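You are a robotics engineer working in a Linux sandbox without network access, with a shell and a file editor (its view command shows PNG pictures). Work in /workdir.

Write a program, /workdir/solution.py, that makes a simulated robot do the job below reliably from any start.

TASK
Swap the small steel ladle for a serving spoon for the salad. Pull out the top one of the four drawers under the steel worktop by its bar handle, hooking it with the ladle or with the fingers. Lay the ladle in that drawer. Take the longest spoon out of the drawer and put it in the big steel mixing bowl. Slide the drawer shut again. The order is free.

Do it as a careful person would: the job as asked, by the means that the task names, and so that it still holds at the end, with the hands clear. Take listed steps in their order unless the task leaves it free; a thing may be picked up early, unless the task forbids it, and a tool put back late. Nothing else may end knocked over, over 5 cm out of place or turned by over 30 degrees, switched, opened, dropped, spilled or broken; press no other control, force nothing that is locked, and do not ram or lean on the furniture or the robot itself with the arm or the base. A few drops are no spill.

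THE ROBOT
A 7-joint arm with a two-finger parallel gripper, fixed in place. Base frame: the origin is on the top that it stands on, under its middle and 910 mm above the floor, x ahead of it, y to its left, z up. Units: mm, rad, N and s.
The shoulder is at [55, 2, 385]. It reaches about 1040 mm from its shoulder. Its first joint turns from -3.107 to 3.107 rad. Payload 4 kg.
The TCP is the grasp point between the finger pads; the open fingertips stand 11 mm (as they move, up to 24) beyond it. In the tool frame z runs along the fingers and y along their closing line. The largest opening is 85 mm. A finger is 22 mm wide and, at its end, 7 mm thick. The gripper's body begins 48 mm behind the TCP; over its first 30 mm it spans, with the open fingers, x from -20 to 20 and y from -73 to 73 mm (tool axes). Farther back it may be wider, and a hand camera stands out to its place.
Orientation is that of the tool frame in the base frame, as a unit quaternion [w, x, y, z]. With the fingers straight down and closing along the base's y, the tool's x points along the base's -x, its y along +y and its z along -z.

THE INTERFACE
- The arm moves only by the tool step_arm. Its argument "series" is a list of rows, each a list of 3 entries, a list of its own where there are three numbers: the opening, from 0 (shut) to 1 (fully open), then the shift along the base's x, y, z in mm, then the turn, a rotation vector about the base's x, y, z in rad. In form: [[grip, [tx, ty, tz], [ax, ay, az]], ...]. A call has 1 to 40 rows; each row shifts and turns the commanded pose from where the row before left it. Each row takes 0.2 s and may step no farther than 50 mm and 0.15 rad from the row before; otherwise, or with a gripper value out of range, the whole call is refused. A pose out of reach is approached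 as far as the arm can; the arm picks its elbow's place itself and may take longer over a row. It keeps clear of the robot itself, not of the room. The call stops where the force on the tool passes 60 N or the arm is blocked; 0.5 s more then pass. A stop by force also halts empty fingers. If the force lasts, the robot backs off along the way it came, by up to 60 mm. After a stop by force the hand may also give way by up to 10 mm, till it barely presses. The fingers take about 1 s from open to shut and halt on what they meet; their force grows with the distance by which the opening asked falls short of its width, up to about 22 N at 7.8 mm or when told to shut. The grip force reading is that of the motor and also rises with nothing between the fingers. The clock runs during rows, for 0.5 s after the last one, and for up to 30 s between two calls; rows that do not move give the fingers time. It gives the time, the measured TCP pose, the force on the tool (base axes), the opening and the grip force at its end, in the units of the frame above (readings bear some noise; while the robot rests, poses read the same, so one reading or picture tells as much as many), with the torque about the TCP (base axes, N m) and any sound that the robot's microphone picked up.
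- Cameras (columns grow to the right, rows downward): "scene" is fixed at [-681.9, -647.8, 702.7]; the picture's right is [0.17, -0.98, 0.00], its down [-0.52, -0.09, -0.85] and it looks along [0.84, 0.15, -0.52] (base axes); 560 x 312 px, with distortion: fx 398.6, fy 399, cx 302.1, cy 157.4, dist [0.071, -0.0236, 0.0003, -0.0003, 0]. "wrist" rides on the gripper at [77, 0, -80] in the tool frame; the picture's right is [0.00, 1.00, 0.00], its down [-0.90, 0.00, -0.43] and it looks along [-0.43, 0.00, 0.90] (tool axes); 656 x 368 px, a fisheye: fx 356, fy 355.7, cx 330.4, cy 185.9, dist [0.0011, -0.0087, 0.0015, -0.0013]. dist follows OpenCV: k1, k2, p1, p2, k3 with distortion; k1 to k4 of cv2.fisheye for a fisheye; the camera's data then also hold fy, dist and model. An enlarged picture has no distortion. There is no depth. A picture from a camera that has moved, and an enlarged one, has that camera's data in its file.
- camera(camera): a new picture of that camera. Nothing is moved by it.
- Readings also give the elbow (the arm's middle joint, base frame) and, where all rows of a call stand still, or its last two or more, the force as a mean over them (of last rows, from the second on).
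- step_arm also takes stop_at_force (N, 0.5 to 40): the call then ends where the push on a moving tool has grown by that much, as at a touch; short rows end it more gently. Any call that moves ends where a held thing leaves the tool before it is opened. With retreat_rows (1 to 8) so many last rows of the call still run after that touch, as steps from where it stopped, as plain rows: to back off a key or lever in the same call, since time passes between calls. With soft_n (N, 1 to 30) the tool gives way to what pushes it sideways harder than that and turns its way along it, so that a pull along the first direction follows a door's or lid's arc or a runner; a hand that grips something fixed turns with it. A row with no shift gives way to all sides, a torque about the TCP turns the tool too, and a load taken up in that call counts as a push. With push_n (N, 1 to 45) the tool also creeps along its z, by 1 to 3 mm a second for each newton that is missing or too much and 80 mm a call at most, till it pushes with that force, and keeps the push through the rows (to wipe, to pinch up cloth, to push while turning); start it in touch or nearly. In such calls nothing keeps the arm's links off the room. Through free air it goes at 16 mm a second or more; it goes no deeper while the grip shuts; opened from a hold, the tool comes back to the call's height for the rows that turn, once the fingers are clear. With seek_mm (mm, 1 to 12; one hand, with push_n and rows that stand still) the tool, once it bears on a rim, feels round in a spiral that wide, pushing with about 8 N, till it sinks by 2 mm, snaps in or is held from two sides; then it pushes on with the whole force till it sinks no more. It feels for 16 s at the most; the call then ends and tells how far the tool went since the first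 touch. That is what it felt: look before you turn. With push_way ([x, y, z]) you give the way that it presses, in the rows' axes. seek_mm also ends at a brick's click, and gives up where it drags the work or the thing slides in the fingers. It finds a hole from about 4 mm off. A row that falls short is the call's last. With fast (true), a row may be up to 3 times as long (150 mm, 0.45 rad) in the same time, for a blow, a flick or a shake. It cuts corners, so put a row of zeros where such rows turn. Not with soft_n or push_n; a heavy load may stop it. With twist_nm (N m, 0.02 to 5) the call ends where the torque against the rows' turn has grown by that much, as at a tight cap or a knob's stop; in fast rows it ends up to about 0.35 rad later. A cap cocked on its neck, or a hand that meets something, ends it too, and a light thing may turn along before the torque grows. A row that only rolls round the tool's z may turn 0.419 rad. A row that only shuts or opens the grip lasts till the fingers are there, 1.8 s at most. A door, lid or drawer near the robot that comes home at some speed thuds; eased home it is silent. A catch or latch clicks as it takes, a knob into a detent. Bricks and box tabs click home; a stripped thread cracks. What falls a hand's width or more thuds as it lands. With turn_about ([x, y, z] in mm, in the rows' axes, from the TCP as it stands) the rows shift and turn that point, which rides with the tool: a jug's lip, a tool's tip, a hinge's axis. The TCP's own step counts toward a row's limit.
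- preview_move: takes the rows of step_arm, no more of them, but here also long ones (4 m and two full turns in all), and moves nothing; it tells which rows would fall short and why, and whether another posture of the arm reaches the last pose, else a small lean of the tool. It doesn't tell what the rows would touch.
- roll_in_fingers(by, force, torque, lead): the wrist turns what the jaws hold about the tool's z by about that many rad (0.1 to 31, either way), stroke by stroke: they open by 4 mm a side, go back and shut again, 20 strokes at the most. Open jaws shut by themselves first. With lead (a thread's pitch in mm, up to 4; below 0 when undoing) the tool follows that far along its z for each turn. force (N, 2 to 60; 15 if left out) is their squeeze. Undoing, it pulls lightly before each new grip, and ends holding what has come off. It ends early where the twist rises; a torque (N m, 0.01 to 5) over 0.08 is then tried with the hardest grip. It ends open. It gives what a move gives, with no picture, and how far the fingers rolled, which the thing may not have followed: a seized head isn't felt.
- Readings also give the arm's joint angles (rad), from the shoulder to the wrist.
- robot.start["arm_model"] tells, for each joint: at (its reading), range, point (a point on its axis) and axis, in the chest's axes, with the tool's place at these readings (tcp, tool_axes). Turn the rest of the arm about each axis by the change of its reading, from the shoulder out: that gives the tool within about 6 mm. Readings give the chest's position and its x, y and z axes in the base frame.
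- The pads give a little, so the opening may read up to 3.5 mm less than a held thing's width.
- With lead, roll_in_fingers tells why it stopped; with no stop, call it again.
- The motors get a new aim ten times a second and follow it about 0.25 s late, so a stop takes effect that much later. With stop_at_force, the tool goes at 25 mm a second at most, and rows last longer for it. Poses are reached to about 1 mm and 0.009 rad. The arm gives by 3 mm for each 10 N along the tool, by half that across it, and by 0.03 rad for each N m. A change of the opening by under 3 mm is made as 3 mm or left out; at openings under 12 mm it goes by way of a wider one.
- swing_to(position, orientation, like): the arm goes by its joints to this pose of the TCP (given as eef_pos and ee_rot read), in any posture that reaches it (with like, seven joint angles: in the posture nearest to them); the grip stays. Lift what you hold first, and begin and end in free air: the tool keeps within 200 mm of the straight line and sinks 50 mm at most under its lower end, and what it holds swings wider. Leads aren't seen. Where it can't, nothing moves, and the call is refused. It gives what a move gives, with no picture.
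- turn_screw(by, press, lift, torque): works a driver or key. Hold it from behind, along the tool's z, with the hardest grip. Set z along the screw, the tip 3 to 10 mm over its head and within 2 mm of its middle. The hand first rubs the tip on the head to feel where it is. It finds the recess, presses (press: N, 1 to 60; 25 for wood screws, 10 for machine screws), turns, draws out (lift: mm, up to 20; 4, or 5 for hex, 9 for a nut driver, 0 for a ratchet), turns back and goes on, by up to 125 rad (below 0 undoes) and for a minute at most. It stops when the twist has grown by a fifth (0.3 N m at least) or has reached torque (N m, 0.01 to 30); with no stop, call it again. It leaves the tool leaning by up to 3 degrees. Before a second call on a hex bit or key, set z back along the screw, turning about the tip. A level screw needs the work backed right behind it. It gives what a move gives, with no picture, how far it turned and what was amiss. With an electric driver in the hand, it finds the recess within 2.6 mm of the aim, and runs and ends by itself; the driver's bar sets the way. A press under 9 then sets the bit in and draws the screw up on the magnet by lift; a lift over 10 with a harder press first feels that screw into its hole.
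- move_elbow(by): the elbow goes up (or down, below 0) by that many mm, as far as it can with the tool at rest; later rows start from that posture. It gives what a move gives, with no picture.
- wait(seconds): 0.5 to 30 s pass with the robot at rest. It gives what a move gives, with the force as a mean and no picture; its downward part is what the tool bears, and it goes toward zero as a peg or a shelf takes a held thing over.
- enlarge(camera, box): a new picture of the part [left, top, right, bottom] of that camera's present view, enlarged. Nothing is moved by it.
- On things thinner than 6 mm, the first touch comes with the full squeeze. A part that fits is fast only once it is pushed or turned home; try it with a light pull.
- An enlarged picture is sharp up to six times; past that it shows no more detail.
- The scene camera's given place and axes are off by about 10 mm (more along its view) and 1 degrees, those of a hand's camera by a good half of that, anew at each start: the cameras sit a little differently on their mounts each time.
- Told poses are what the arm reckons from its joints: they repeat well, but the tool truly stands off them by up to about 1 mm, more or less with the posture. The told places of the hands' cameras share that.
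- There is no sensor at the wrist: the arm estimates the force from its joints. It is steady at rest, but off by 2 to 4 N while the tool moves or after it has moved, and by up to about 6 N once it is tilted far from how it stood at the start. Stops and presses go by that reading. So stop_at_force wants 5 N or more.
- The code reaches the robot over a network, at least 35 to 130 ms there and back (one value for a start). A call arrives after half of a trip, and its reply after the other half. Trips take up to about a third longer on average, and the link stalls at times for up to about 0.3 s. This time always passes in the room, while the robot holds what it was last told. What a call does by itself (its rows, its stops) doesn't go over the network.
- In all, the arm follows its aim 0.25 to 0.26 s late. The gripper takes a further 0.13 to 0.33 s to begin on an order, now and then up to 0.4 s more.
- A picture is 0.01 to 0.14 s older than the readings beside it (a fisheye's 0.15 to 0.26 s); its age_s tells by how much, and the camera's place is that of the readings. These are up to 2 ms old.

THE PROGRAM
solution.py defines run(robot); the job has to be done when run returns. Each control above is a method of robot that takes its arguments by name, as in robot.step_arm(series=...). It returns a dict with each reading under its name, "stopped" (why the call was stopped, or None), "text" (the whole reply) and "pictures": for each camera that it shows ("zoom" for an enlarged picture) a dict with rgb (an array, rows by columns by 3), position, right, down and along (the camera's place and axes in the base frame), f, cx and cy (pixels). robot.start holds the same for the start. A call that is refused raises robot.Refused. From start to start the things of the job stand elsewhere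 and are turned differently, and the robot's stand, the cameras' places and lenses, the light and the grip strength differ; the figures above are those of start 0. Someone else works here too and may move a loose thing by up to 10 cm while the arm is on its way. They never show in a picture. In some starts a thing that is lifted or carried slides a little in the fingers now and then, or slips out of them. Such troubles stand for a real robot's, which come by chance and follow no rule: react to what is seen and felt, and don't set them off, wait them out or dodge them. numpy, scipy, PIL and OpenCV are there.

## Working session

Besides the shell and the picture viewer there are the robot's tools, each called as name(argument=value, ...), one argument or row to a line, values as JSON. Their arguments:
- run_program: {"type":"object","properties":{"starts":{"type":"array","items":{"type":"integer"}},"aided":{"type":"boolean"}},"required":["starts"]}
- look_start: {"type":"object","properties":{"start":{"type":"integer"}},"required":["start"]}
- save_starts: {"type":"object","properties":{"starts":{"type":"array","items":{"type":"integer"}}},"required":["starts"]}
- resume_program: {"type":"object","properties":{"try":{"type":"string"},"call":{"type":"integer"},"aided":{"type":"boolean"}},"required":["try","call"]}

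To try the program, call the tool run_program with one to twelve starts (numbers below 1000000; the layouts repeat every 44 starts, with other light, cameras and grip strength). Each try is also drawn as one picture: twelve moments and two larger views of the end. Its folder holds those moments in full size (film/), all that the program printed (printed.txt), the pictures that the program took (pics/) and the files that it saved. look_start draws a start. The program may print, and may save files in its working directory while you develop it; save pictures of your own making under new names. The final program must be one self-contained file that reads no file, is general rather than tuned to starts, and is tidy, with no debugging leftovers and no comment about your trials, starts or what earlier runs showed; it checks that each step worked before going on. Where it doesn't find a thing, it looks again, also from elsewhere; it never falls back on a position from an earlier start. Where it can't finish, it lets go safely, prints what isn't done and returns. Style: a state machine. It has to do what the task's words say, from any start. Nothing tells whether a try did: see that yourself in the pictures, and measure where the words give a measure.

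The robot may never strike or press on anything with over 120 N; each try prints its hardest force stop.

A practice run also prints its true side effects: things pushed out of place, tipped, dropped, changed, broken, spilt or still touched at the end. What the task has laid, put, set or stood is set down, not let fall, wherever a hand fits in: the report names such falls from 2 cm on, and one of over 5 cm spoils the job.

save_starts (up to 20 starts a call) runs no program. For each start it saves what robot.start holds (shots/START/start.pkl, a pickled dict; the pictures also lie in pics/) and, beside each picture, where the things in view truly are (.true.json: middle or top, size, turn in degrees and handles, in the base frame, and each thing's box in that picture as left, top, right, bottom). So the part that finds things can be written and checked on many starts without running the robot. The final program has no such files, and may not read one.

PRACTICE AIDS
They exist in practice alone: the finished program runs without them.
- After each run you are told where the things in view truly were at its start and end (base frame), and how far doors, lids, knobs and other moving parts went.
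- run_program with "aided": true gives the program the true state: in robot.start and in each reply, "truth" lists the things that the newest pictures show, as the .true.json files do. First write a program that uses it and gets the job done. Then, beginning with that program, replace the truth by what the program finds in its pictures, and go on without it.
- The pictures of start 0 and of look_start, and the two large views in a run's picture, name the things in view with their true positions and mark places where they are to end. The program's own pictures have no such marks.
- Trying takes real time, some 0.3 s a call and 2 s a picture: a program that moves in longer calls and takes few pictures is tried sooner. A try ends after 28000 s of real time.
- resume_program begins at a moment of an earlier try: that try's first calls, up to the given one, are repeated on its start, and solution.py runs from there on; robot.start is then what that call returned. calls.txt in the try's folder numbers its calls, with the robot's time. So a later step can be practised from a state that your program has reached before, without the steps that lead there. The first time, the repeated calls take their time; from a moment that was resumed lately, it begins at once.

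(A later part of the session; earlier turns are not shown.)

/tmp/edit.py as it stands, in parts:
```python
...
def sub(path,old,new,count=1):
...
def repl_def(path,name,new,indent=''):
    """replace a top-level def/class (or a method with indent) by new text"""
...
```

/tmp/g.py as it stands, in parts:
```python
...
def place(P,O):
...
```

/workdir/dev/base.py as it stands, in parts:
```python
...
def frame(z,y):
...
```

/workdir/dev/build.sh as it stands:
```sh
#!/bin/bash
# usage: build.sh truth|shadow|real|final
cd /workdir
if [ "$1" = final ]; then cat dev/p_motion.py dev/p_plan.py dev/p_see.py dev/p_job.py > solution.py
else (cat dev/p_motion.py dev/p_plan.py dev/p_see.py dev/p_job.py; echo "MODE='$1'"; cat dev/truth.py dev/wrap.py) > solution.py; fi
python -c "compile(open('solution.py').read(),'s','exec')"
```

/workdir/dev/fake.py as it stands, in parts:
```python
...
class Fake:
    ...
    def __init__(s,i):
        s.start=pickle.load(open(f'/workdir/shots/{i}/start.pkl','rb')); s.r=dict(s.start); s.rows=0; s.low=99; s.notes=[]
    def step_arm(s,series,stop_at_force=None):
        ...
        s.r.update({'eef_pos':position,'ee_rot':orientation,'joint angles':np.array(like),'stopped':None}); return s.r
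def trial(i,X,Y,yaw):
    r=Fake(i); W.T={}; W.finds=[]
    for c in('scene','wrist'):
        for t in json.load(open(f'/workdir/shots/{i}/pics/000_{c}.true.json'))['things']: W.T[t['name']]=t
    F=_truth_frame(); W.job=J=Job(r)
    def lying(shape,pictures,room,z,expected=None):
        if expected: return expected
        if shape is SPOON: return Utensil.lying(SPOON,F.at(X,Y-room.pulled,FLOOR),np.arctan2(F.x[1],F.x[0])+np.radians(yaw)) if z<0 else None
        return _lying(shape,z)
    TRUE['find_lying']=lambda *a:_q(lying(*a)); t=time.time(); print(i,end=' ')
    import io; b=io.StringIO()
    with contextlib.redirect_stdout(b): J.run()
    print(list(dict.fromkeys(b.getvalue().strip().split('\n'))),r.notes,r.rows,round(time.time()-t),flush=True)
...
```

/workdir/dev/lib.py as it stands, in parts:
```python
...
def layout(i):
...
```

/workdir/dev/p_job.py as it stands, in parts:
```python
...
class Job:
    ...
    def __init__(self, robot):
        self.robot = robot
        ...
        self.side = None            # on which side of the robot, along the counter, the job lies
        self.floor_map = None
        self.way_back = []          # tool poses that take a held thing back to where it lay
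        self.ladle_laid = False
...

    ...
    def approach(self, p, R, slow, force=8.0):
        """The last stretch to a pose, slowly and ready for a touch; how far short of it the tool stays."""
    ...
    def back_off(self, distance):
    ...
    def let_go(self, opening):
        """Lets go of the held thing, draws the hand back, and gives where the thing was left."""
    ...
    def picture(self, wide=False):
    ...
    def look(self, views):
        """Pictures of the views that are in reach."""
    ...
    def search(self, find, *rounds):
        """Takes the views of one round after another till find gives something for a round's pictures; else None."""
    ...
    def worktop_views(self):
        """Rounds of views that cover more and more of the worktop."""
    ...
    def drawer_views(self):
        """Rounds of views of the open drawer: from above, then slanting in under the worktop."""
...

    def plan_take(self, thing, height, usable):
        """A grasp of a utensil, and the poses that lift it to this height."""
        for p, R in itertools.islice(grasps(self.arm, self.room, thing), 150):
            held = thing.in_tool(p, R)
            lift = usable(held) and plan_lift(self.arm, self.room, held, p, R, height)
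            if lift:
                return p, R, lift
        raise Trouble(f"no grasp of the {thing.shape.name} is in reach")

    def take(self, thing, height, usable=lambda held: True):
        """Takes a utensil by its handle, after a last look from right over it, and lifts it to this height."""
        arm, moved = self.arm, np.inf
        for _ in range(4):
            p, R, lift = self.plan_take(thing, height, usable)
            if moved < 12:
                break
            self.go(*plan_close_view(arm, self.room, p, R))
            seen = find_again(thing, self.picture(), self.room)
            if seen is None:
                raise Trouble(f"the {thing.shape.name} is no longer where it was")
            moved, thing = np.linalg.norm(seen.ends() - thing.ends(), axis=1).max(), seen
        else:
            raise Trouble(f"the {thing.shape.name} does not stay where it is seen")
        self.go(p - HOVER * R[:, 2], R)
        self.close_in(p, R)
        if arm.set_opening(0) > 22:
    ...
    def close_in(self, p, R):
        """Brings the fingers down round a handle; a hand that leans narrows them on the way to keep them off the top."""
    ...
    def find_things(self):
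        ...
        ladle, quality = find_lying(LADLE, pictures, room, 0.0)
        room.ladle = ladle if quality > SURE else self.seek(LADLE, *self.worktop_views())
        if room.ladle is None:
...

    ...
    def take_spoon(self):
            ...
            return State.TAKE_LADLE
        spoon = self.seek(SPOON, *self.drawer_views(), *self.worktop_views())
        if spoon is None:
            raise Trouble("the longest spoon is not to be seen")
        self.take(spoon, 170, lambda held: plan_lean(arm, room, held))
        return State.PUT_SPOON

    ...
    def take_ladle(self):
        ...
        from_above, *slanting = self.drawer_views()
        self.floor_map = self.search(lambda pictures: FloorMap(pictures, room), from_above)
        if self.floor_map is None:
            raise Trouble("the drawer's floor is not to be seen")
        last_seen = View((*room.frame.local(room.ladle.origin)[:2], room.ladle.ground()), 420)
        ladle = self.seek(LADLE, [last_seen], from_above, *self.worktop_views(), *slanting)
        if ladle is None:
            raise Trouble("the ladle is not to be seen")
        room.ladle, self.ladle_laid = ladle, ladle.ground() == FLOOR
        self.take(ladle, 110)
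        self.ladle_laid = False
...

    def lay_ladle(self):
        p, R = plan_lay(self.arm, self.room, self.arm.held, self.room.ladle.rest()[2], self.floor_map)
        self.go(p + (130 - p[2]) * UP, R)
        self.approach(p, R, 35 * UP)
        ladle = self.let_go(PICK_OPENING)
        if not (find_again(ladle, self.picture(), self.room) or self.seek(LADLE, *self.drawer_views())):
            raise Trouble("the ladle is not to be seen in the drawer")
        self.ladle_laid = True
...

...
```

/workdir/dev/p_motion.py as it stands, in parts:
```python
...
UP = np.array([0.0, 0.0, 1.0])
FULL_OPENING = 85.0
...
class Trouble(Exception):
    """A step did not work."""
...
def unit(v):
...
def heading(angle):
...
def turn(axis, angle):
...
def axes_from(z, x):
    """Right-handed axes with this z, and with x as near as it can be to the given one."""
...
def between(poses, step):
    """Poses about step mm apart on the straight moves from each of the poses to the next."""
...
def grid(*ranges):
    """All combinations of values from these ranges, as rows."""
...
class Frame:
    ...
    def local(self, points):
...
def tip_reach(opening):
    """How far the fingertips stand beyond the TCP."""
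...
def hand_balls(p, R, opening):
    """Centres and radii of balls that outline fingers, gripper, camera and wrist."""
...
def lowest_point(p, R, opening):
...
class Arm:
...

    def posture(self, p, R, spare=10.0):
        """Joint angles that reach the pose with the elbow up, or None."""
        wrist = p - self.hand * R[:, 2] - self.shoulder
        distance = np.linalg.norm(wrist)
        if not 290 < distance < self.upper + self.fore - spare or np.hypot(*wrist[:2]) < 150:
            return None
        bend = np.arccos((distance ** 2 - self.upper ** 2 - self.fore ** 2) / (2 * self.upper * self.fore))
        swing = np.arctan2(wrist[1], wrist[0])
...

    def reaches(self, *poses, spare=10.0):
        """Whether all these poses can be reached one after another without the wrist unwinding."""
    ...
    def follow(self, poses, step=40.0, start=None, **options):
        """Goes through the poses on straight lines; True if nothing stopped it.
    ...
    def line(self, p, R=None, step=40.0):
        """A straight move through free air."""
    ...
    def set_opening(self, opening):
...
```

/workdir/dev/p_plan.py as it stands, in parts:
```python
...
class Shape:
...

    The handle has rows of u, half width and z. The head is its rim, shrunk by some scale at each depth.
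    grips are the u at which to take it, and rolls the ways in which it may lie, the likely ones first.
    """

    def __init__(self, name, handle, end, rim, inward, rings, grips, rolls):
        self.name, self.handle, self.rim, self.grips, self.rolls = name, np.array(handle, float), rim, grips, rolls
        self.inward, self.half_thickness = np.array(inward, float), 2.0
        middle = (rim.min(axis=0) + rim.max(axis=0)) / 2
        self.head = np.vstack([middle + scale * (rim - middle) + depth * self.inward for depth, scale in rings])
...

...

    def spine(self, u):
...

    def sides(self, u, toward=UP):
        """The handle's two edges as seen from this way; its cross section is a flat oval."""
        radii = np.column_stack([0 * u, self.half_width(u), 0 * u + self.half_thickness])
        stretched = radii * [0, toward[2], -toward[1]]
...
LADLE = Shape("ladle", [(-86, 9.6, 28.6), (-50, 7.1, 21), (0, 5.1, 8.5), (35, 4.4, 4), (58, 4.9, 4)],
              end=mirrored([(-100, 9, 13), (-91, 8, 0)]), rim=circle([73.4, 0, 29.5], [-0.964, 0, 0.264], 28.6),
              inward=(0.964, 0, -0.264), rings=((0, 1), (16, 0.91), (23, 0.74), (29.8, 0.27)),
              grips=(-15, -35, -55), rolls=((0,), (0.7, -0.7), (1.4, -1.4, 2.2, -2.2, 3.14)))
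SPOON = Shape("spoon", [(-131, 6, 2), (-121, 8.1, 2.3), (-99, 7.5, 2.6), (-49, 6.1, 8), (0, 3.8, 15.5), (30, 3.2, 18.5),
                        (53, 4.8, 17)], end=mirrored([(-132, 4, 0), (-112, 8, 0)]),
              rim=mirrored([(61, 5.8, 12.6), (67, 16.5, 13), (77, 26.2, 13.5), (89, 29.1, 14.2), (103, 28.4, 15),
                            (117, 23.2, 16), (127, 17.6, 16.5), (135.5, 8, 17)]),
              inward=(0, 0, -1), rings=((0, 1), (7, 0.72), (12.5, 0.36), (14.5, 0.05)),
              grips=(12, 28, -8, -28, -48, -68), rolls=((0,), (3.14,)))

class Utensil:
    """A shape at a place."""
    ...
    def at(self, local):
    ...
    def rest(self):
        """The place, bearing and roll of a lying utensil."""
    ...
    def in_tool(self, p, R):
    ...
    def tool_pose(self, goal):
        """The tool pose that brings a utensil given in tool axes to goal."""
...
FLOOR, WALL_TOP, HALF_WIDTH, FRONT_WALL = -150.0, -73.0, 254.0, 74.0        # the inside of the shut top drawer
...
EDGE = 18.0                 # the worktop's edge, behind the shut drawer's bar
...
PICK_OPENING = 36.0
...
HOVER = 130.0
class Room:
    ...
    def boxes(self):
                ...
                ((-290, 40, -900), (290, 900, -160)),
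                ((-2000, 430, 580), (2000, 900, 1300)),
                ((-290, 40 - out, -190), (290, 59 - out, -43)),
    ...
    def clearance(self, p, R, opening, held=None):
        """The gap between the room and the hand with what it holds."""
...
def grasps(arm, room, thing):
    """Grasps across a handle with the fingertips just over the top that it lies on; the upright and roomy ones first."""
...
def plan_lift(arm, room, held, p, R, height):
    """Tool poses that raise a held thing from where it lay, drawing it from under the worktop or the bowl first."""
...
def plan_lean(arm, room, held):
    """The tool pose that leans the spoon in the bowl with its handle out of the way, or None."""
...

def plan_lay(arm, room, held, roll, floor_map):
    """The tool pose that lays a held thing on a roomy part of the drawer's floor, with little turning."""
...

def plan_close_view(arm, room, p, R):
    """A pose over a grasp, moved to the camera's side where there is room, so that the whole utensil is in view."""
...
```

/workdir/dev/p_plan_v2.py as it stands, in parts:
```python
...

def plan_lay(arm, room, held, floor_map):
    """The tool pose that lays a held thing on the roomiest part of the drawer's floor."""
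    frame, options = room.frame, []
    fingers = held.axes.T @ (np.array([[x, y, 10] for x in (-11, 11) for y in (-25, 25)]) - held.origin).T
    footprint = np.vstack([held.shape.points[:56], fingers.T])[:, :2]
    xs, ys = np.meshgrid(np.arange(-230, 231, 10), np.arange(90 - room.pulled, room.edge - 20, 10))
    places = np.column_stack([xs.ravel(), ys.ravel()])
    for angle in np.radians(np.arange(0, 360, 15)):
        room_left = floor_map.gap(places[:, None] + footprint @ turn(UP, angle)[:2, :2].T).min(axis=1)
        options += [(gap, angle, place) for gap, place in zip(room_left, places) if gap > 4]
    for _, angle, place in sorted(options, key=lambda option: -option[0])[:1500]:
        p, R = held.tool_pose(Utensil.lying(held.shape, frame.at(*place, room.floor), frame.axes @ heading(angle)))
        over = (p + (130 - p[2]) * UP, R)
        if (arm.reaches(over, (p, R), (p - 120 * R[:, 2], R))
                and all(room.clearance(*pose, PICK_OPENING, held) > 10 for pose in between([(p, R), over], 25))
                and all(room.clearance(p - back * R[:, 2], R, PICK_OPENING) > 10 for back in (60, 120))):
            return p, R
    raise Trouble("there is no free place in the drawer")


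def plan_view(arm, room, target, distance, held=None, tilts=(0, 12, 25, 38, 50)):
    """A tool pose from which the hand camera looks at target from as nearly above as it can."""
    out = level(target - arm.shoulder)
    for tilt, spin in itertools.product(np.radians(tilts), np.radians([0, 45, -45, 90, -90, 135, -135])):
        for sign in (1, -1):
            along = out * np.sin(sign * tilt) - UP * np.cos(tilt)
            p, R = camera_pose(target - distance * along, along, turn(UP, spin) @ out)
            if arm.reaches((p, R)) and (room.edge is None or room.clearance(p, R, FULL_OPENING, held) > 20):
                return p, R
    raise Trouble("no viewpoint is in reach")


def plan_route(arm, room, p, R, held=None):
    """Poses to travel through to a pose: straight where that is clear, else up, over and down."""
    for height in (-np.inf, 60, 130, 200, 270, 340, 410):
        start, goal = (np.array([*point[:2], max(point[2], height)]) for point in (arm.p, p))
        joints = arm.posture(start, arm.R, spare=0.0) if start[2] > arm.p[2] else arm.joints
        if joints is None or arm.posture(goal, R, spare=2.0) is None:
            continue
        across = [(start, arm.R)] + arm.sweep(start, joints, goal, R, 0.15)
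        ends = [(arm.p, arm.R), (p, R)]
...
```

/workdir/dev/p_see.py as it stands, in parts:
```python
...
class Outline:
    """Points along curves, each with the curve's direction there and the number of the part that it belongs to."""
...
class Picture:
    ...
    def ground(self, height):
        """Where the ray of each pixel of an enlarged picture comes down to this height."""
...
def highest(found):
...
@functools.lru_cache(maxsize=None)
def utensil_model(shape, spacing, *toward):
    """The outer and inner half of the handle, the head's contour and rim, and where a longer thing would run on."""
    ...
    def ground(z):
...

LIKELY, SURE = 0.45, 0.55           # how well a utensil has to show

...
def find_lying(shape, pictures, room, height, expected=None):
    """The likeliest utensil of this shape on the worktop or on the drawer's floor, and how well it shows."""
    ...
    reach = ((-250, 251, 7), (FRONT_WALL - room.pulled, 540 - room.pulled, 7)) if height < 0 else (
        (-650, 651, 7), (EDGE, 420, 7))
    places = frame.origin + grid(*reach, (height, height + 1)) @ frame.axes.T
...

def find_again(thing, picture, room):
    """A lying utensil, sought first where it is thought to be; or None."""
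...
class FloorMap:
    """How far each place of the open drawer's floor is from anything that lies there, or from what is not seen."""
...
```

View /workdir/dev/m.png

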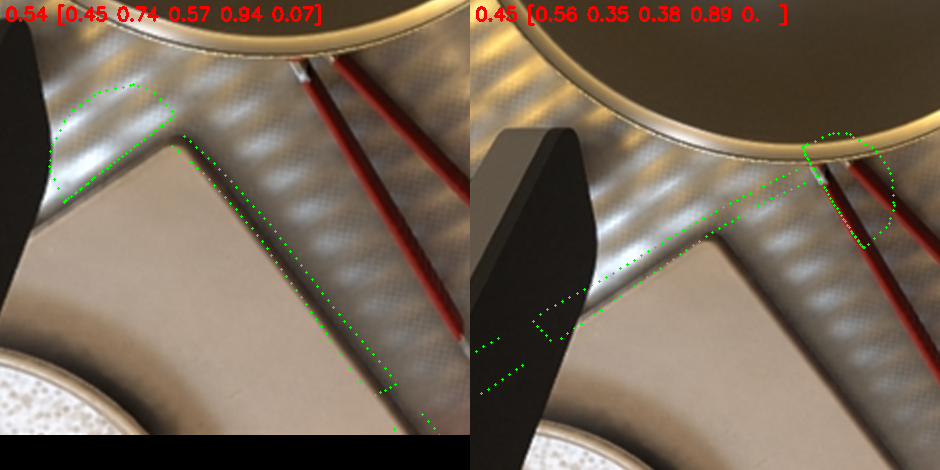

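```bash
cd /workdir; python - <<'E'
exec(open('/workdir/dev/edit.py').read())
repl_def(S,'utensil_model','''
def arc(ring, keep):
    """The stretch of a closed curve whose points are marked."""
    first = np.argmax(keep & ~np.roll(keep, 1))
    return np.roll(ring, -first, axis=0)[:keep.sum()]


@functools.lru_cache(maxsize=None)
def utensil_model(shape, spacing, *toward):
    """The outer and inner half of the handle, the head's far contour and its rim, and where a longer thing would go on."""
    marks = np.linspace(*shape.handle[[0, -1], 0], 13)
    outer, inner = shape.sides(marks[:7], toward), shape.sides(marks[6:], toward)
    flat = np.float32(shape.head @ axes_from(toward, [1, 0, 0.01])[:, :2])
    hull = cv2.convexHull(flat, returnPoints=False)[:, 0]
    contour = arc(shape.head[hull], flat[hull, 0] > flat[:, 0].min() + 0.2 * np.ptp(flat[:, 0]))
    rim = shape.rim if np.dot(shape.inward, toward) < 0.05 else arc(shape.rim, (shape.rim - shape.tips[1]) @ toward > -1)
    return Outline(outer + [[side[0] - [3, 0, 0] for side in outer]], inner, [contour], [rim],
                   [[side[0] + u * unit(side[0] - side[-1]) for u in (18, 45)] for side in outer], spacing=spacing)
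''')
sub(S,"(EDGE, 420, 7))","(EDGE, 340, 7))")
E
export OMP_NUM_THREADS=1; (timeout 1500 python dev/evl.py find_lying 0 2 '022_*' '021_*' & timeout 1500 python dev/evl.py find_lying 1 2 '022_*' '021_*'; wait); python dev/rep.py
```

```text
ladle far good 68 [0.49 0.55 0.62 0.68 0.73] err [2.5 5.  9.1] bad 24
   low [('109', 28, 0.49), ('109', 5, 0.53), ('120', 58, 0.55), ('109', 4, 0.55), ('107', 5, 0.55)]
   bad [('109', 32, 0.47, 415, 3.0, [1, -255]), ('109', 39, 0.46, 415, 3.1, [1, -254]), ('119', 23, 0.44, None, 2.3, [-166, -250]), ('109', 34, 0.43, None, 1.1, [-29, 349]), ('120', 51, 0.43, 26, -0.0, [175, 147]), ('120', 28, 0.42, None, 2.0, [-98, -113]), ('120', 55, 0.4, None, -1.4, [-184, -104]), ('120', 37, 0.4, None, -2.0, [-123, -88]), ('120', 32, 0.38, None, 2.8, [-95, -146])]
   second [0.35, 0.37, 0.37, 0.39, 0.39, 0.4, 0.42, 0.46]
ladle close good 44 [0.44 0.49 0.58 0.69 0.72] err [ 2.5  4.2 11.6] bad 11
   low [('101', 16, 0.44), ('102', 16, 0.47), ('t93', 35, 0.49), ('120', 65, 0.5), ('108', 31, 0.54)]
   bad [('t98', 16, 0.55, 36, -2.4, [326, 95]), ('t91', 16, 0.52, 28, 3.1, [-3, -195]), ('121', 24, 0.5, 14, 0.1, [33, -266]), ('117', 43, 0.5, 21, -2.3, [309, 141]), ('101', 15, 0.48, 28, 3.1, [199, 98]), ('t96', 15, 0.44, 167, 2.9, [202, 168]), ('107', 24, 0.43, 15, -0.5, [145, -105]), ('123', 21, 0.41, 30, -1.7, [104, -295]), ('t98', 17, 0.41, 31, -2.3, [123, -265])]
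spoon far good 26 [0.51 0.56 0.66 0.7  0.74] err [ 2.3  5.1 10. ] bad 0
   low [('t98', 8, 0.51), ('t93', 8, 0.55), ('100', 8, 0.6), ('108', 13, 0.64), ('105', 8, 0.65)]
   bad []
   second [0.33, 0.33, 0.33, 0.33, 0.34, 0.34, 0.34, 0.47]
spoon close good 22 [0.47 0.52 0.66 0.72 0.77] err [2.2 4.5 8.9] bad 1
   low [('t98', 9, 0.47), ('t99', 9, 0.52), ('107', 16, 0.58), ('100', 9, 0.62), ('t91', 9, 0.63)]
   bad [('117', 13, 0.35, 17, 3.0, [223, -92])]
3.637659868415521
```

```bash
cd /workdir; python - <<'E'
exec(open('/workdir/dev/edit.py').read())
repl_def(P,'plan_close_view','')
repl_def(S,'find_again','')
sub(S,"LIKELY, SURE = 0.45, 0.55           # how well a utensil has to show","MAYBE, LIKELY, SURE = 0.38, 0.48, 0.57      # how well a utensil shows")
sub(P,"                ((-2000, 430, 580)","                ((-290, 55, -62), (290, 900, -40)),\n                ((-2000, 430, 580)")
repl_def(P,'plan_lay','''
def plan_lay(arm, room, held, floor_map):
    """The tool pose that lays the held ladle on a roomy part of the drawer's floor, with little turning; or None."""
    frame, options, (_, bearing_now, roll_now) = room.frame, [], room.ladle.rest()
    fingers = (grid((-11, 12, 22), (-25, 26, 50), (15, 16)) - held.origin) @ held.axes
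    places = grid((-230, 231, 10), (FRONT_WALL + 16 - room.pulled, EDGE - 20, 10), (FLOOR, FLOOR + 1))
    places = frame.origin + places @ frame.axes.T
    for bearing, more_roll in itertools.product(np.arctan2(frame.x[1], frame.x[0]) + np.radians(np.arange(0, 360, 15)),
                                                (0, 0.25, -0.25, 0.5, -0.5)):
        lying = Utensil.lying(LADLE, np.zeros(3), bearing, roll_now + more_roll)
        p, R = held.tool_pose(lying)
        drop = max(2 - lowest_point(p, R, PICK_OPENING), 0)
        gaps = floor_map.gap(frame.local(places[:, None] + lying.at(np.vstack([LADLE.points, fingers])))[..., :2]).min(axis=1)
        cost = 3 * np.arccos(np.cos(bearing - bearing_now)) + 30 * abs(more_roll) + drop
        options += [(cost - min(gaps[i], 40) - gaps[i] / 10, places[i] + p + drop * UP, R)
                    for i in np.flatnonzero((gaps > 4) & (drop < 10) & arm.spans(places + p, R))]
    for _, p, R in sorted(options, key=lambda option: option[0]):
        over = (p + (130 - p[2]) * UP, R)
        if (arm.reaches((p, R), (p - 120 * R[:, 2], R), over)
                and all(room.clearance(p - back * R[:, 2], R, opening) > 10
                        for back, opening in ((120, FULL_OPENING), (110, FULL_OPENING), (60, PICK_OPENING)))
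                and all(room.clearance(*pose, PICK_OPENING, held) > 10 for pose in between([(p, R), over], 25))):
            return p, R
    return None


def plan_drag(arm, room, thing, distance=45.0):
    """Two tool poses, or None: the shut fingertips behind a handle, and after drawing it towards the open."""
    shape, (place, bearing, _), options = thing.shape, thing.rest(), []
    middle = room.frame.at(0, (FRONT_WALL - room.pulled) / 2 if place[2] < FLOOR / 2 else 150, place[2])
    way, across = heading(bearing), heading(bearing + np.pi / 2)
    across *= np.sign(np.dot(across, middle - place))
    handle = thing.at(np.vstack(shape.sides(np.arange(shape.handle[0, 0], shape.handle[-1, 0], 4))))
    for u, back, aside, spin in itertools.product((10, -15, -40, -65), np.arange(0, 1.21, 0.2), np.arange(-0.9, 0.91, 0.3),
                                                  np.radians(np.arange(0, 360, 30))):
        z = unit(aside * way - back * across - UP)
        options.append((-u / 60 + back + abs(aside) + abs(np.sin(spin)) / 2, u, turn(z, spin) @ axes_from(z, across)))
    for _, u, R in sorted(options, key=lambda option: option[0]):
        p = thing.at(shape.spine(float(u))) - tip_reach(0) * R[:, 2]
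        p += (place[2] + 1.5 - lowest_point(p, R, 0)) * UP
        if not arm.reaches((p, R), (p + distance * across, R)):
            continue
        centres, radii = hand_balls(p, R, 0)
        behind = next(shift for shift in np.arange(90, -1, -2) if shift == 0 or np.any(
            np.linalg.norm(centres - shift * across - handle[:, None], axis=2) < radii + 7))
        ends = [(p - behind * across, R), (p + (distance + 7 - behind) * across, R)]
        ways = [(end - back * R[:, 2], R) for end, _ in ends for back in (0, 40, 80, HOVER)]
        if (np.all((centres[:, 2] - radii)[radii > 6.5] > place[2] + 22) and arm.reaches(*ways)
                and all(room.clearance(*pose, 0) > 7 for pose in ways)):
            return ends
    return None
''')
sub(M,'''    def posture(self, p, R, spare=10.0):
        """Joint angles that reach the pose with the elbow up, or None."""
        wrist = p - self.hand * R[:, 2] - self.shoulder
        distance = np.linalg.norm(wrist)
        if not 290 < distance < self.upper + self.fore - spare or np.hypot(*wrist[:2]) < 150:
            return None
''','''    def spans(self, places, R, spare=10.0):
        """Whether the wrist is neither too far nor too near with the tool at each of these places."""
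        wrists = places - self.hand * R[:, 2] - self.shoulder
        distances = np.linalg.norm(wrists, axis=-1)
        return (distances > 290) & (distances < self.upper + self.fore - spare) & (np.hypot(*wrists.T[:2]) > 150)

    def posture(self, p, R, spare=10.0):
        """Joint angles that reach the pose with the elbow up, or None."""
        if not self.spans(p, R, spare):
            return None
        wrist = p - self.hand * R[:, 2] - self.shoulder
        distance = np.linalg.norm(wrist)
''')
repl_def(J,'seek','''
    def inspect(self, thing):
        """Looks from close by at where a utensil is thought to lie; gives it as it is seen, and how well it shows."""
        room, height = self.room, thing.ground()
        for _ in range(2):
            x, y, _ = room.frame.local(thing.ends().mean(axis=0))
            hidden = room.frame.local(thing.at(thing.shape.points))[:, 1].max() - EDGE + 25 if height == FLOOR else 0
            views = ([View((x, y, height), 360, max(hidden, 0) / 110 + more)] for more in (0, 0.25, 0.5))
            seen, quality = self.search(lambda pictures: find_lying(thing.shape, pictures, room, height, thing),
                                        *views) or (None, 0.0)
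            if quality < MAYBE or np.linalg.norm(seen.origin - thing.origin) < 40:
                break
            thing = seen
        return seen, quality

    def seek(self, shape, rounds, expected=None):
        """A lying utensil, checked from close by: the first that surely shows, else the likeliest; or None."""
        best = highest([(None, LIKELY), self.inspect(expected)]) if expected else (None, LIKELY)
        for views in rounds:
            if best[1] > SURE:
                break
            thing, quality = find_lying(shape, self.look(views), self.room, views[0].place[2])
            if quality > MAYBE:
                best = highest([best, self.inspect(thing)])
        return best[0]
''','    ')
repl_def(J,'plan_take','''
    def plan_take(self, thing, height, usable):
        """A grasp of a utensil that suits its use, and the poses that lift it to this height; or None."""
        for p, R in itertools.islice(grasps(self.arm, self.room, thing), 100):
            held = thing.in_tool(p, R)
            lift = plan_lift(self.arm, self.room, held, p, R, height)
            if lift and usable(held):
                return p, R, lift
        return None

    def drag(self, thing):
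        """Draws a utensil that cannot be grasped towards the open, with the shut fingertips behind its handle."""
        arm, ends = self.arm, plan_drag(self.arm, self.room, thing)
        if ends is None:
            raise Trouble(f"the {thing.shape.name} is out of reach")
        (p, R), (end, _) = ends
        arm.set_opening(0)
        self.go(p - HOVER * R[:, 2], R)
        if self.approach(p, R, -60 * R[:, 2]) > 6:
            raise Trouble(f"the fingers did not get behind the {thing.shape.name}")
        arm.follow([(end, R)], step=4, stop_at_force=10)
        arm.line(arm.p + 4 * unit(p - end))
        self.back_off(HOVER)
        arm.set_opening(FULL_OPENING)
''','    ')
repl_def(J,'take','''
    def take(self, thing, height, usable):
        """Takes a utensil by its handle and lifts it to this height."""
        arm, name = self.arm, thing.shape.name
        plan = self.plan_take(thing, height, usable)
        for _ in range(3):
            if plan is None:
                self.drag(thing)
                thing, quality = self.inspect(thing)
                if quality < LIKELY:
                    raise Trouble(f"the {name} is no longer to be seen")
                plan = self.plan_take(thing, height, usable)
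        if plan is None:
            raise Trouble(f"no grasp of the {name} is in reach")
        p, R, lift = plan
        self.go(p - HOVER * R[:, 2], R)
        self.close_in(p, R)
        if arm.set_opening(0) > 22:
            raise Trouble(f"the fingers shut on something wider than the {name}'s handle")
        arm.held, self.way_back = thing.in_tool(p, R), lift[::-1] + [(p, R)]
        if not (arm.follow(lift[:1], step=8) and arm.follow(lift[1:], step=25)):
            raise Trouble(f"the {name} does not come free")
''','    ')
sub(J,"self.seek(LADLE, *self.worktop_views())","self.seek(LADLE, self.worktop_views())")
sub(J,"self.seek(SPOON, *self.drawer_views(), *self.worktop_views())","self.seek(SPOON, self.drawer_views() + self.worktop_views())")
sub(J,"""        last_seen = View((*room.frame.local(room.ladle.origin)[:2], room.ladle.ground()), 420)
        ladle = self.seek(LADLE, [last_seen], from_above, *self.worktop_views(), *slanting)
""","""        ladle = self.seek(LADLE, (from_above, *self.worktop_views(), *slanting), room.ladle)
""")
sub(J,"self.take(ladle, 110)","self.take(ladle, 110, lambda held: plan_lay(self.arm, room, held, self.floor_map))")
sub(J,"plan_lay(self.arm, self.room, self.arm.held, self.room.ladle.rest()[2], self.floor_map)","plan_lay(self.arm, self.room, self.arm.held, self.floor_map)")
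sub(J,"""        ladle = self.let_go(PICK_OPENING)
        if not (find_again(ladle, self.picture(), self.room) or self.seek(LADLE, *self.drawer_views())):
""","""        ladle = self.let_go(PICK_OPENING)
        if self.seek(LADLE, self.drawer_views(), ladle) is None:
""")
E
grep -n "room.ladle" dev/p_*.py | grep -v _v[0-9] | grep -v old
```

```text
dev/p_job.py:317:        room.ladle = ladle if quality > SURE else self.seek(LADLE, self.worktop_views())
dev/p_job.py:318:        if room.ladle is None:
dev/p_job.py:413:        ladle = self.seek(LADLE, (from_above, *self.worktop_views(), *slanting), room.ladle)
dev/p_job.py:416:        room.ladle, self.ladle_laid = ladle, ladle.ground() == FLOOR
dev/p_plan.py:301:        near_ladle = 0 if room.ladle is None else max(260 - np.hypot(*(end - room.ladle.origin)[:2]), 0)
dev/p_plan.py:314:    frame, options, (_, bearing_now, roll_now) = room.frame, [], room.ladle.rest()
```

```bash
cd /workdir; python - <<'E'
exec(open('/workdir/dev/edit.py').read())
sub(P,"def plan_lay(arm, room, held, floor_map):","def plan_lay(arm, room, thing, held, floor_map):")
sub(P,"lays the held ladle on a roomy part of the drawer's floor, with little turning; or None.","lays a thing, held as it lay, on a roomy part of the drawer's floor with little turning; or None.")
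sub(P,"[], room.ladle.rest()","[], thing.rest()")
sub(P,"lying = Utensil.lying(LADLE, np.zeros(3), bearing, roll_now + more_roll)","lying = Utensil.lying(held.shape, np.zeros(3), bearing, roll_now + more_roll)")
sub(P,"        gaps = floor_map.gap(frame.local(places[:, None] + lying.at(np.vstack([LADLE.points, fingers])))[..., :2]).min(axis=1)\n",
"        footprint = lying.at(np.vstack([held.shape.points, fingers]))\n        gaps = floor_map.gap(frame.local(places[:, None] + footprint)[..., :2]).min(axis=1)\n")
sub(J,'''    def plan_take(self, thing, height, usable):
        """A grasp of a utensil that suits its use, and the poses that lift it to this height; or None."""''','''    def plan_take(self, thing, height, plan_release):
        """A grasp of a utensil, the poses that lift it to this height, and the pose at which to let it go; or None."""''')
sub(J,"""            if lift and usable(held):
                return p, R, lift
""","""            release = lift and plan_release(thing, held)
            if release:
                return p, R, lift, release
""")
sub(J,"height, usable)","height, plan_release)",0)
sub(J,"p, R, lift = plan\n","p, R, lift, self.release = plan\n")
sub(J,"lambda held: plan_lean(arm, room, held)","lambda _, held: plan_lean(arm, room, held)")
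sub(J,"""        self.floor_map = self.search(lambda pictures: FloorMap(pictures, room), from_above)
        if self.floor_map is None:""","""        floor_map = self.search(lambda pictures: FloorMap(pictures, room), from_above)
        if floor_map is None:""")
sub(J,"lambda held: plan_lay(self.arm, room, held, self.floor_map)","lambda thing, held: plan_lay(self.arm, room, thing, held, floor_map)")
sub(J,"p, R = plan_lay(self.arm, self.room, self.arm.held, self.floor_map)","p, R = self.release")
sub(J,"        self.floor_map = None\n","        self.release = None         # the tool pose at which to let go of a held thing\n")
Fk='/workdir/dev/fake.py'
sub(Fk,"        if expected: return expected\n","        if expected:\n            if r.dragged is not None: expected=Utensil(shape,expected.origin+r.dragged,expected.axes); r.dragged=None\n            return expected\n")
sub(Fk,"s.low=99;","s.low=99; s.dragged=None;")
sub(Fk,"def trial(","""_pd=plan_drag
def plan_drag(arm,room,thing):
    e=_pd(arm,room,thing); F=room.frame
    if e: arm.robot.dragged=.6*(e[1][0]-e[0][0]); arm.robot.notes.append(('drag',F.local(e[0][0]).round().tolist(),(e[0][1][:,2]@F.axes).round(1).tolist(),(e[0][1][:,0]@F.axes).round(1).tolist()))
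    return e
def trial(""")
E
export OMP_NUM_THREADS=1; (timeout 550 python dev/fake.py "range(0,22)" > /tmp/f1 2>&1 & timeout 550 python dev/fake.py "range(22,44)" > /tmp/f2 2>&1; wait); cat /tmp/f1 /tmp/f2 | grep -v "'Done.'\] \[\] [0-9]* [0-9]$" | cut -c1-320
```

```text
1 ['TAKE_SPOON: the spoon is out of reach', 'Not done: the longest spoon is not in the bowl.'] [] 1284 46
5 ['TAKE_SPOON: the spoon is out of reach', 'Not done: the longest spoon is not in the bowl.'] [] 1283 43
21 ['Done.'] ['lay_ladle'] 969 4
41 ['Done.'] ['lay_ladle'] 1016 4
```

```bash
cd /workdir; cat > /tmp/a.py <<'E'
exec(open('/workdir/dev/lib.py').read())
arm,room=layout(5); room.pulled=419; F=room.frame; res=[]
for back,aside,spin in itertools.product(np.arange(0.4,1.9,.2),np.arange(-1.2,1.3,.3),np.radians(np.arange(0,360,15))):
    z=unit(aside*F.x+back*F.y-UP); R=turn(z,spin)@axes_from(z,-F.y); p=F.at(-60,0,0); p+=(FLOOR+1.5-lowest_point(p,R,0))*UP
    c,r=hand_balls(p,R,0); low=(c[:,2]-r)[r>6.5].min()-FLOOR; ok=None
    for y in range(-40,90,4):
        if min(room.clearance(p+y*F.y-b*R[:,2],R,0) for b in(0,60,130))>7: ok=y
        else: break
    if ok is not None:
        tips=F.local(c[r<4]); res.append((round(ok+tips[tips[:,2].argmin(),1]-3.5),round(low),round(back,1),round(aside,1),round(np.degrees(spin)),arm.reaches((p+ok*F.y,R),(p+ok*F.y-130*R[:,2],R))))
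for lo in(8,14,22,28): print(lo,[x for x in sorted(res,reverse=True) if x[1]>=lo and x[-1]][:4])
E
timeout 500 python /tmp/a.py | sed 's/np.float[0-9]*//g'
```

```text
8 [(71, 9, (1.8), (0.6), 255, True), (66, 9, (1.8), (1.2), 270, True), (62, 12, (1.8), (0.9), 255, True), (62, 11, (1.6), (0.6), 255, True)]
14 [(57, 14, (1.6), (0.9), 255, True), (57, 14, (1.4), (0.6), 255, True), (52, 16, (1.4), (0.9), 255, True), (51, 17, (1.2), (0.6), 255, True)]
22 [(42, 22, (1.0), (0.3), 60, True), (34, 22, (1.2), (0.6), 240, True), (33, 22, (1.0), (0.3), 345, True), (32, 24, (1.4), (0.3), 210, True)]
28 [(27, 29, (0.8), (0.3), 45, True), (24, 28, (0.8), (0.3), 15, True), (23, 32, (0.8), (0.0), 345, True), (23, 32, (0.8), (0.0), 15, True)]
```

```bash
cd /workdir; python - <<'E'
exec(open('/workdir/dev/edit.py').read())
repl_def(P,'plan_drag','''
def plan_drag(arm, room, thing):
    """A tool pose with the shut fingertips on a thing in the drawer, and the shift that draws it into the open; or None."""
    frame, options = room.frame, []
    for spot in thing.at(thing.shape.spots):
        local = frame.local(spot)[:2]
        to_open = np.clip(local, (-120, FRONT_WALL + 100 - room.pulled), (120, -80)) - local
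        if thing.ground() == FLOOR and np.any(to_open):
            way = frame.axes[:, :2] @ unit(to_open)
            for back, aside, spin in grid((0, 1.1, 0.2), (-0.9, 1, 0.3), (0, 6.2, np.pi / 12)):
                z = unit(aside * np.cross(UP, way) - back * way - UP)
                options.append((back + abs(aside), spot - 4 * way, turn(z, spin) @ axes_from(z, way), 45 * way))
    for _, spot, R, shift in sorted(options, key=lambda option: option[0]):
        centres, radii = hand_balls(np.zeros(3), R, 0)
        undersides = centres - radii[:, None] * UP
        p = spot - undersides[undersides[:, 2] < undersides[:, 2].min() + 2].mean(axis=0)
        poses = [(end - back * R[:, 2], R) for end in (p, p + shift) for back in (0, 40, 80, HOVER)]
        if (np.all(p[2] + undersides[radii > 6.5, 2] > FLOOR + 24) and arm.reaches(*poses)
                and all(room.clearance(*pose, 0) > 12 for pose in poses)):
            return p, R, shift
    return None
''')
sub(P,'''    grips are the u at which to take it, and rolls the ways in which it may lie, the likely ones first.
''','''    grips are the u at which to take it, spots the points that bear a fingertip, and rolls the ways in which it
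    may lie, the likely ones first.
''')
sub(P,"rings, grips, rolls):\n        self.name, self.handle, self.rim, self.grips, self.rolls = name, np.array(handle, float), rim, grips, rolls\n        self.inward, self.half_thickness = np.array(inward, float), 2.0\n",
 "rings, grips, spots, rolls):\n        self.name, self.handle, self.rim, self.inward = name, np.array(handle, float), rim, np.array(inward, float)\n        self.grips, self.spots, self.rolls = grips, spots, rolls\n")
sub(P,"0 * u + self.half_thickness]","0 * u + 2.0]")
sub(P,"its cross section is a flat oval.","its cross section is an oval, 4 mm thick.")
sub(P,"grips=(-15, -35, -55), rolls=","grips=(-15, -35, -55), spots=((25, 0, 5), (-25, 0, 15), (-82, 0, 28)),\n              rolls=")
sub(P,"grips=(12, 28, -8, -28, -48, -68), rolls","grips=(12, 28, -8, -28, -48, -68), spots=((95, 0, 3), (-105, 0, 3)), rolls")
repl_def(J,'drag','''
    def drag(self, thing):
        """Sets the shut fingertips on a utensil that cannot be grasped, and draws it into the open."""
        arm, plan = self.arm, plan_drag(self.arm, self.room, thing)
        if plan is None:
            raise Trouble(f"the {thing.shape.name} is out of reach")
        p, R, shift = plan
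        arm.set_opening(0)
        self.go(p - HOVER * R[:, 2], R)
        if self.approach(p - 4 * UP, R, 20 * UP - 25 * R[:, 2], force=6) > 15:
            raise Trouble("the fingers met something on their way down")
        arm.follow([(arm.p + shift - UP, R)], step=4, stop_at_force=15)
        arm.line(arm.p + 15 * UP - 15 * R[:, 2])
        self.back_off(100)
        arm.set_opening(FULL_OPENING)
''','    ')
Fk='/workdir/dev/fake.py'
s=open(Fk).read(); a=s.index("    if e: arm.robot"); b=s.index("    return e\n")
open(Fk,'w').write(s[:a]+"""    if e:
        k=np.linalg.norm(thing.ends()-e[0],axis=1).argmax(); piv=thing.ends()[k]*[1,1,0]; a=(e[0]-piv)[:2]; b=a+e[2][:2]; ang=np.arctan2(b[1],b[0])-np.arctan2(a[1],a[0])
        arm.robot.dragged=Utensil(thing.shape,piv+turn(UP,ang)@(thing.origin-piv),turn(UP,ang)@thing.axes); arm.robot.notes.append(('drag',F.local(e[0]).round().tolist(),(e[1][:,2]@F.axes).round(1).tolist(),(e[1][:,0]@F.axes).round(1).tolist()))
"""+s[b:])
sub(Fk,"expected=Utensil(shape,expected.origin+r.dragged,expected.axes)","expected=r.dragged")
E
export OMP_NUM_THREADS=1; (timeout 550 python dev/fake.py "[1]" > /tmp/f1 2>&1 & timeout 550 python dev/fake.py "[5]" > /tmp/f2 2>&1; wait); cat /tmp/f1 /tmp/f2 | cut -c1-420
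```

```text
1 ['Done.'] [('drag', [-127.0, 8.0, -123.0], [-0.1, 0.6, -0.8], [0.1, -0.8, -0.6])] 1137 9
5 ['Done.'] [('drag', [-114.0, 10.0, -123.0], [-0.0, 0.6, -0.8], [-0.0, -0.8, -0.6]), ('drag', [-98.0, -20.0, -122.0], [-0.0, 0.4, -0.9], [-0.0, -0.9, -0.4])] 1119 12
```

```bash
cd /workdir; dev/build.sh shadow
```

```text
(no output)
```

run_program(
  starts=[133,137,161,164],
  aided=true,
)

```text
start 133: the program ran to its end; ended at 460 s after 225 calls; force stops 0; side effects: none; picture: runs/024_start133/film.png
truly, at the start (base frame, mm): top drawer middle [370.0, 549.0, -131.0], slid to 0.0 (shut 0.0, open 475.0); sauce ladle middle [617.0, 583.0, 30.0], turned 173.0 degrees; steel mixing bowl middle [280.0, 279.0, 63.0], turned -136.0 degrees
truly, at the end (base frame, mm): top drawer middle [370.0, 549.0, -131.0], slid to 0.0 (shut 0.0, open 475.0); serving spoon middle [234.0, 320.0, 85.0], turned -32.0 degrees; steel mixing bowl middle [280.0, 278.0, 63.0], turned -136.0 degrees; toaster oven temperature dial middle [141.0, 597.0, 192.0], turned to 0.0 degrees (shut 0.0, open 270.0); toaster oven door middle [-25.0, 451.0, 143.0], turned to -0.0 degrees (shut 0.0, open 88.0)
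truly, parts that move: top drawer slides from 0 (shut) to 475 (open) mm: 0 at the start, 0 to 466.9 on the way, 0 at the end; toaster oven temperature dial turns from 0 (shut) to 270 (open) degrees: 0 at the start, 0 to 0 on the way, 0 at the end; toaster oven door turns from 0 (shut) to 88 (open) degrees: -0 at the start, -0 to -0 on the way, -0 at the end; toaster oven timer dial turns from 0 (shut) to 270 (open) degrees: 0 at the start, 0 to 0 on the way, 0 at the end; second drawer slides from 0 (shut) to 475 (open) mm: 0 at the start, 0 to 0 on the way, 0 at the end; third drawer slides from 0 (shut) to 475 (open) mm: 0 at the start, 0 to 0 on the way, 0 at the end; induction hob heat dial turns from 210 (shut) to 0 (open) degrees: 210 at the start, 210 to 210 on the way, 210 at the end
? take_spoon find_lying 16 11 [2.   0.77 0.  ]
TAKE_SPOON: no grasp of the spoon is in reach
Done.

start 137: the program ran to its end; ended at 753 s after 385 calls; force stops 0; side effects: none; picture: runs/024_start137/film.png
truly, at the start (base frame, mm): top drawer middle [700.0, 127.0, -131.0], slid to 0.0 (shut 0.0, open 475.0); sauce ladle middle [788.0, -6.0, 30.0], turned 108.0 degrees; steel mixing bowl middle [425.0, 31.0, 63.0], turned -157.0 degrees; toaster oven temperature dial middle [572.0, 323.0, 192.0], turned to 0.0 degrees (shut 0.0, open 270.0); toaster oven door middle [351.0, 337.0, 143.0], turned to -0.0 degrees (shut 0.0, open 88.0); toaster oven timer dial middle [572.0, 323.0, 94.0], turned to 0.0 degrees (shut 0.0, open 270.0); toaster oven middle [390.0, 497.0, 130.0], turned 0.0 degrees
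truly, at the end (base frame, mm): top drawer middle [700.0, 127.0, -131.0], slid to 0.0 (shut 0.0, open 475.0); steel mixing bowl middle [425.0, 31.0, 63.0], turned -157.0 degrees; toaster oven door middle [351.0, 337.0, 143.0], turned to -0.0 degrees (shut 0.0, open 88.0); toaster oven temperature dial middle [572.0, 323.0, 192.0], turned to 0.0 degrees (shut 0.0, open 270.0)
truly, parts that move: top drawer slides from 0 (shut) to 475 (open) mm: 0 at the start, 0 to 417.7 on the way, 0 at the end; toaster oven temperature dial turns from 0 (shut) to 270 (open) degrees: 0 at the start, 0 to 0 on the way, 0 at the end; toaster oven door turns from 0 (shut) to 88 (open) degrees: -0 at the start, -0 to -0 on the way, -0 at the end; toaster oven timer dial turns from 0 (shut) to 270 (open) degrees: 0 at the start, 0 to 0 on the way, 0 at the end; second drawer slides from 0 (shut) to 475 (open) mm: 0 at the start, 0 to 0 on the way, 0 at the end; third drawer slides from 0 (shut) to 475 (open) mm: 0 at the start, 0 to 0 on the way, 0 at the end
? take_spoon find_lying 13 12 [2.   0.74 0.  ]
? take_spoon find_lying 14 15 [2.   0.73 0.  ]
? take_spoon find_lying 15 17 [2.   0.65 0.  ]
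? take_spoon find_lying 16 17 [2.   0.66 0.  ]
TAKE_SPOON: no grasp of the spoon is in reach
? take_spoon find_lying 22 12 [2.   0.73 0.  ]
? take_spoon find_lying 23 12 [2.   0.72 0.  ]
? take_spoon find_lying 24 12 [2.   0.72 0.  ]
? take_spoon find_lying 25 12 [2.   0.72 0.  ]
TAKE_SPOON: no grasp of the spoon is in reach
? take_spoon find_lying 31 11 [2.   0.75 0.  ]
? take_spoon find_lying 32 12 [2.   0.71 0.  ]
? take_spoon find_lying 33 12 [2.   0.72 0.  ]
TAKE_SPOON: no grasp of the spoon is in reach
? take_spoon find_lying 40 11 [2.   0.74 0.  ]
? take_spoon find_lying 41 11 [2.   0.72 0.  ]
? take_spoon find_lying 42 11 [2.   0.72 0.  ]
? take_spoon find_lying 43 12 [2.   0.73 0.  ]
TAKE_SPOON: no grasp of the spoon is in reach
? take_spoon find_lying 49 12 [2.   0.76 0.  ]
? take_spoon find_lying 50 12 [2.   0.75 0.  ]
? take_spoon find_lying 51 10 [2.   0.72 0.  ]
TAKE_SPOON: no grasp of the spoon is in reach
Not done: the longest spoon is not in the bowl.

start 161: the program ran to its end; ended at 458 s after 231 calls; force stops 0; side effects: none; picture: runs/024_start161/film.png
truly, at the start (base frame, mm): top drawer middle [650.0, 127.0, -131.0], slid to 0.0 (shut 0.0, open 475.0); sauce ladle middle [965.0, 9.0, 30.0], turned -140.0 degrees; steel mixing bowl middle [520.0, 40.0, 63.0], turned 0.0 degrees
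truly, at the end (base frame, mm): top drawer middle [650.0, 127.0, -131.0], slid to 0.0 (shut 0.0, open 475.0); steel mixing bowl middle [520.0, 40.0, 63.0], turned 0.0 degrees; toaster oven temperature dial middle [522.0, 323.0, 192.0], turned to 0.0 degrees (shut 0.0, open 270.0); toaster oven timer dial middle [522.0, 323.0, 94.0], turned to 0.0 degrees (shut 0.0, open 270.0); toaster oven door middle [301.0, 337.0, 143.0], turned to -0.0 degrees (shut 0.0, open 88.0)
truly, parts that move: top drawer slides from 0 (shut) to 475 (open) mm: 0 at the start, 0 to 457 on the way, 0 at the end; toaster oven temperature dial turns from 0 (shut) to 270 (open) degrees: 0 at the start, 0 to 0 on the way, 0 at the end; toaster oven door turns from 0 (shut) to 88 (open) degrees: -0 at the start, -0 to -0 on the way, -0 at the end; toaster oven timer dial turns from 0 (shut) to 270 (open) degrees: 0 at the start, 0 to 0 on the way, 0 at the end; second drawer slides from 0 (shut) to 475 (open) mm: 0 at the start, 0 to 0 on the way, 0 at the end; third drawer slides from 0 (shut) to 475 (open) mm: 0 at the start, 0 to 0 on the way, 0 at the end
TAKE_SPOON: the spoon is not between the fingers
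TAKE_SPOON: the spoon is out of reach
TAKE_SPOON: the spoon is out of reach
TAKE_SPOON: the spoon is out of reach
TAKE_SPOON: the spoon is out of reach
Not done: the longest spoon is not in the bowl.

start 164: the program ran to its end; ended at 295 s after 144 calls; force stops 0; side effects: none; picture: runs/024_start164/film.png
truly, at the start (base frame, mm): top drawer middle [585.0, -405.0, -131.0], slid to 0.0 (shut 0.0, open 475.0); sauce ladle middle [560.0, -595.0, 30.0], turned -109.0 degrees; steel mixing bowl middle [340.0, -289.0, 63.0], turned 35.0 degrees; toaster oven temperature dial middle [632.0, -176.0, 192.0], turned to 0.0 degrees (shut 0.0, open 270.0); toaster oven door middle [487.0, -10.0, 143.0], turned to -0.0 degrees (shut 0.0, open 88.0); toaster oven timer dial middle [632.0, -176.0, 94.0], turned to 0.0 degrees (shut 0.0, open 270.0)
truly, at the end (base frame, mm): top drawer middle [585.0, -405.0, -131.0], slid to -0.0 (shut 0.0, open 475.0); serving spoon middle [371.0, -235.0, 85.0], turned -120.0 degrees; steel mixing bowl middle [340.0, -289.0, 63.0], turned 35.0 degrees; toaster oven temperature dial middle [632.0, -176.0, 192.0], turned to 0.0 degrees (shut 0.0, open 270.0); toaster oven door middle [487.0, -10.0, 143.0], turned to -0.0 degrees (shut 0.0, open 88.0)
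truly, parts that move: top drawer slides from 0 (shut) to 475 (open) mm: 0 at the start, 0 to 358.3 on the way, -0 at the end; toaster oven temperature dial turns from 0 (shut) to 270 (open) degrees: 0 at the start, 0 to 0 on the way, 0 at the end; toaster oven door turns from 0 (shut) to 88 (open) degrees: -0 at the start, -0 to -0 on the way, -0 at the end; toaster oven timer dial turns from 0 (shut) to 270 (open) degrees: 0 at the start, 0 to 0 on the way, 0 at the end; second drawer slides from 0 (shut) to 475 (open) mm: 0 at the start, 0 to 0 on the way, 0 at the end; third drawer slides from 0 (shut) to 475 (open) mm: 0 at the start, 0 to 0 on the way, 0 at the end; induction hob heat dial turns from 210 (shut) to 0 (open) degrees: 210 at the start, 210 to 210 on the way, 210 at the end
Done.
```

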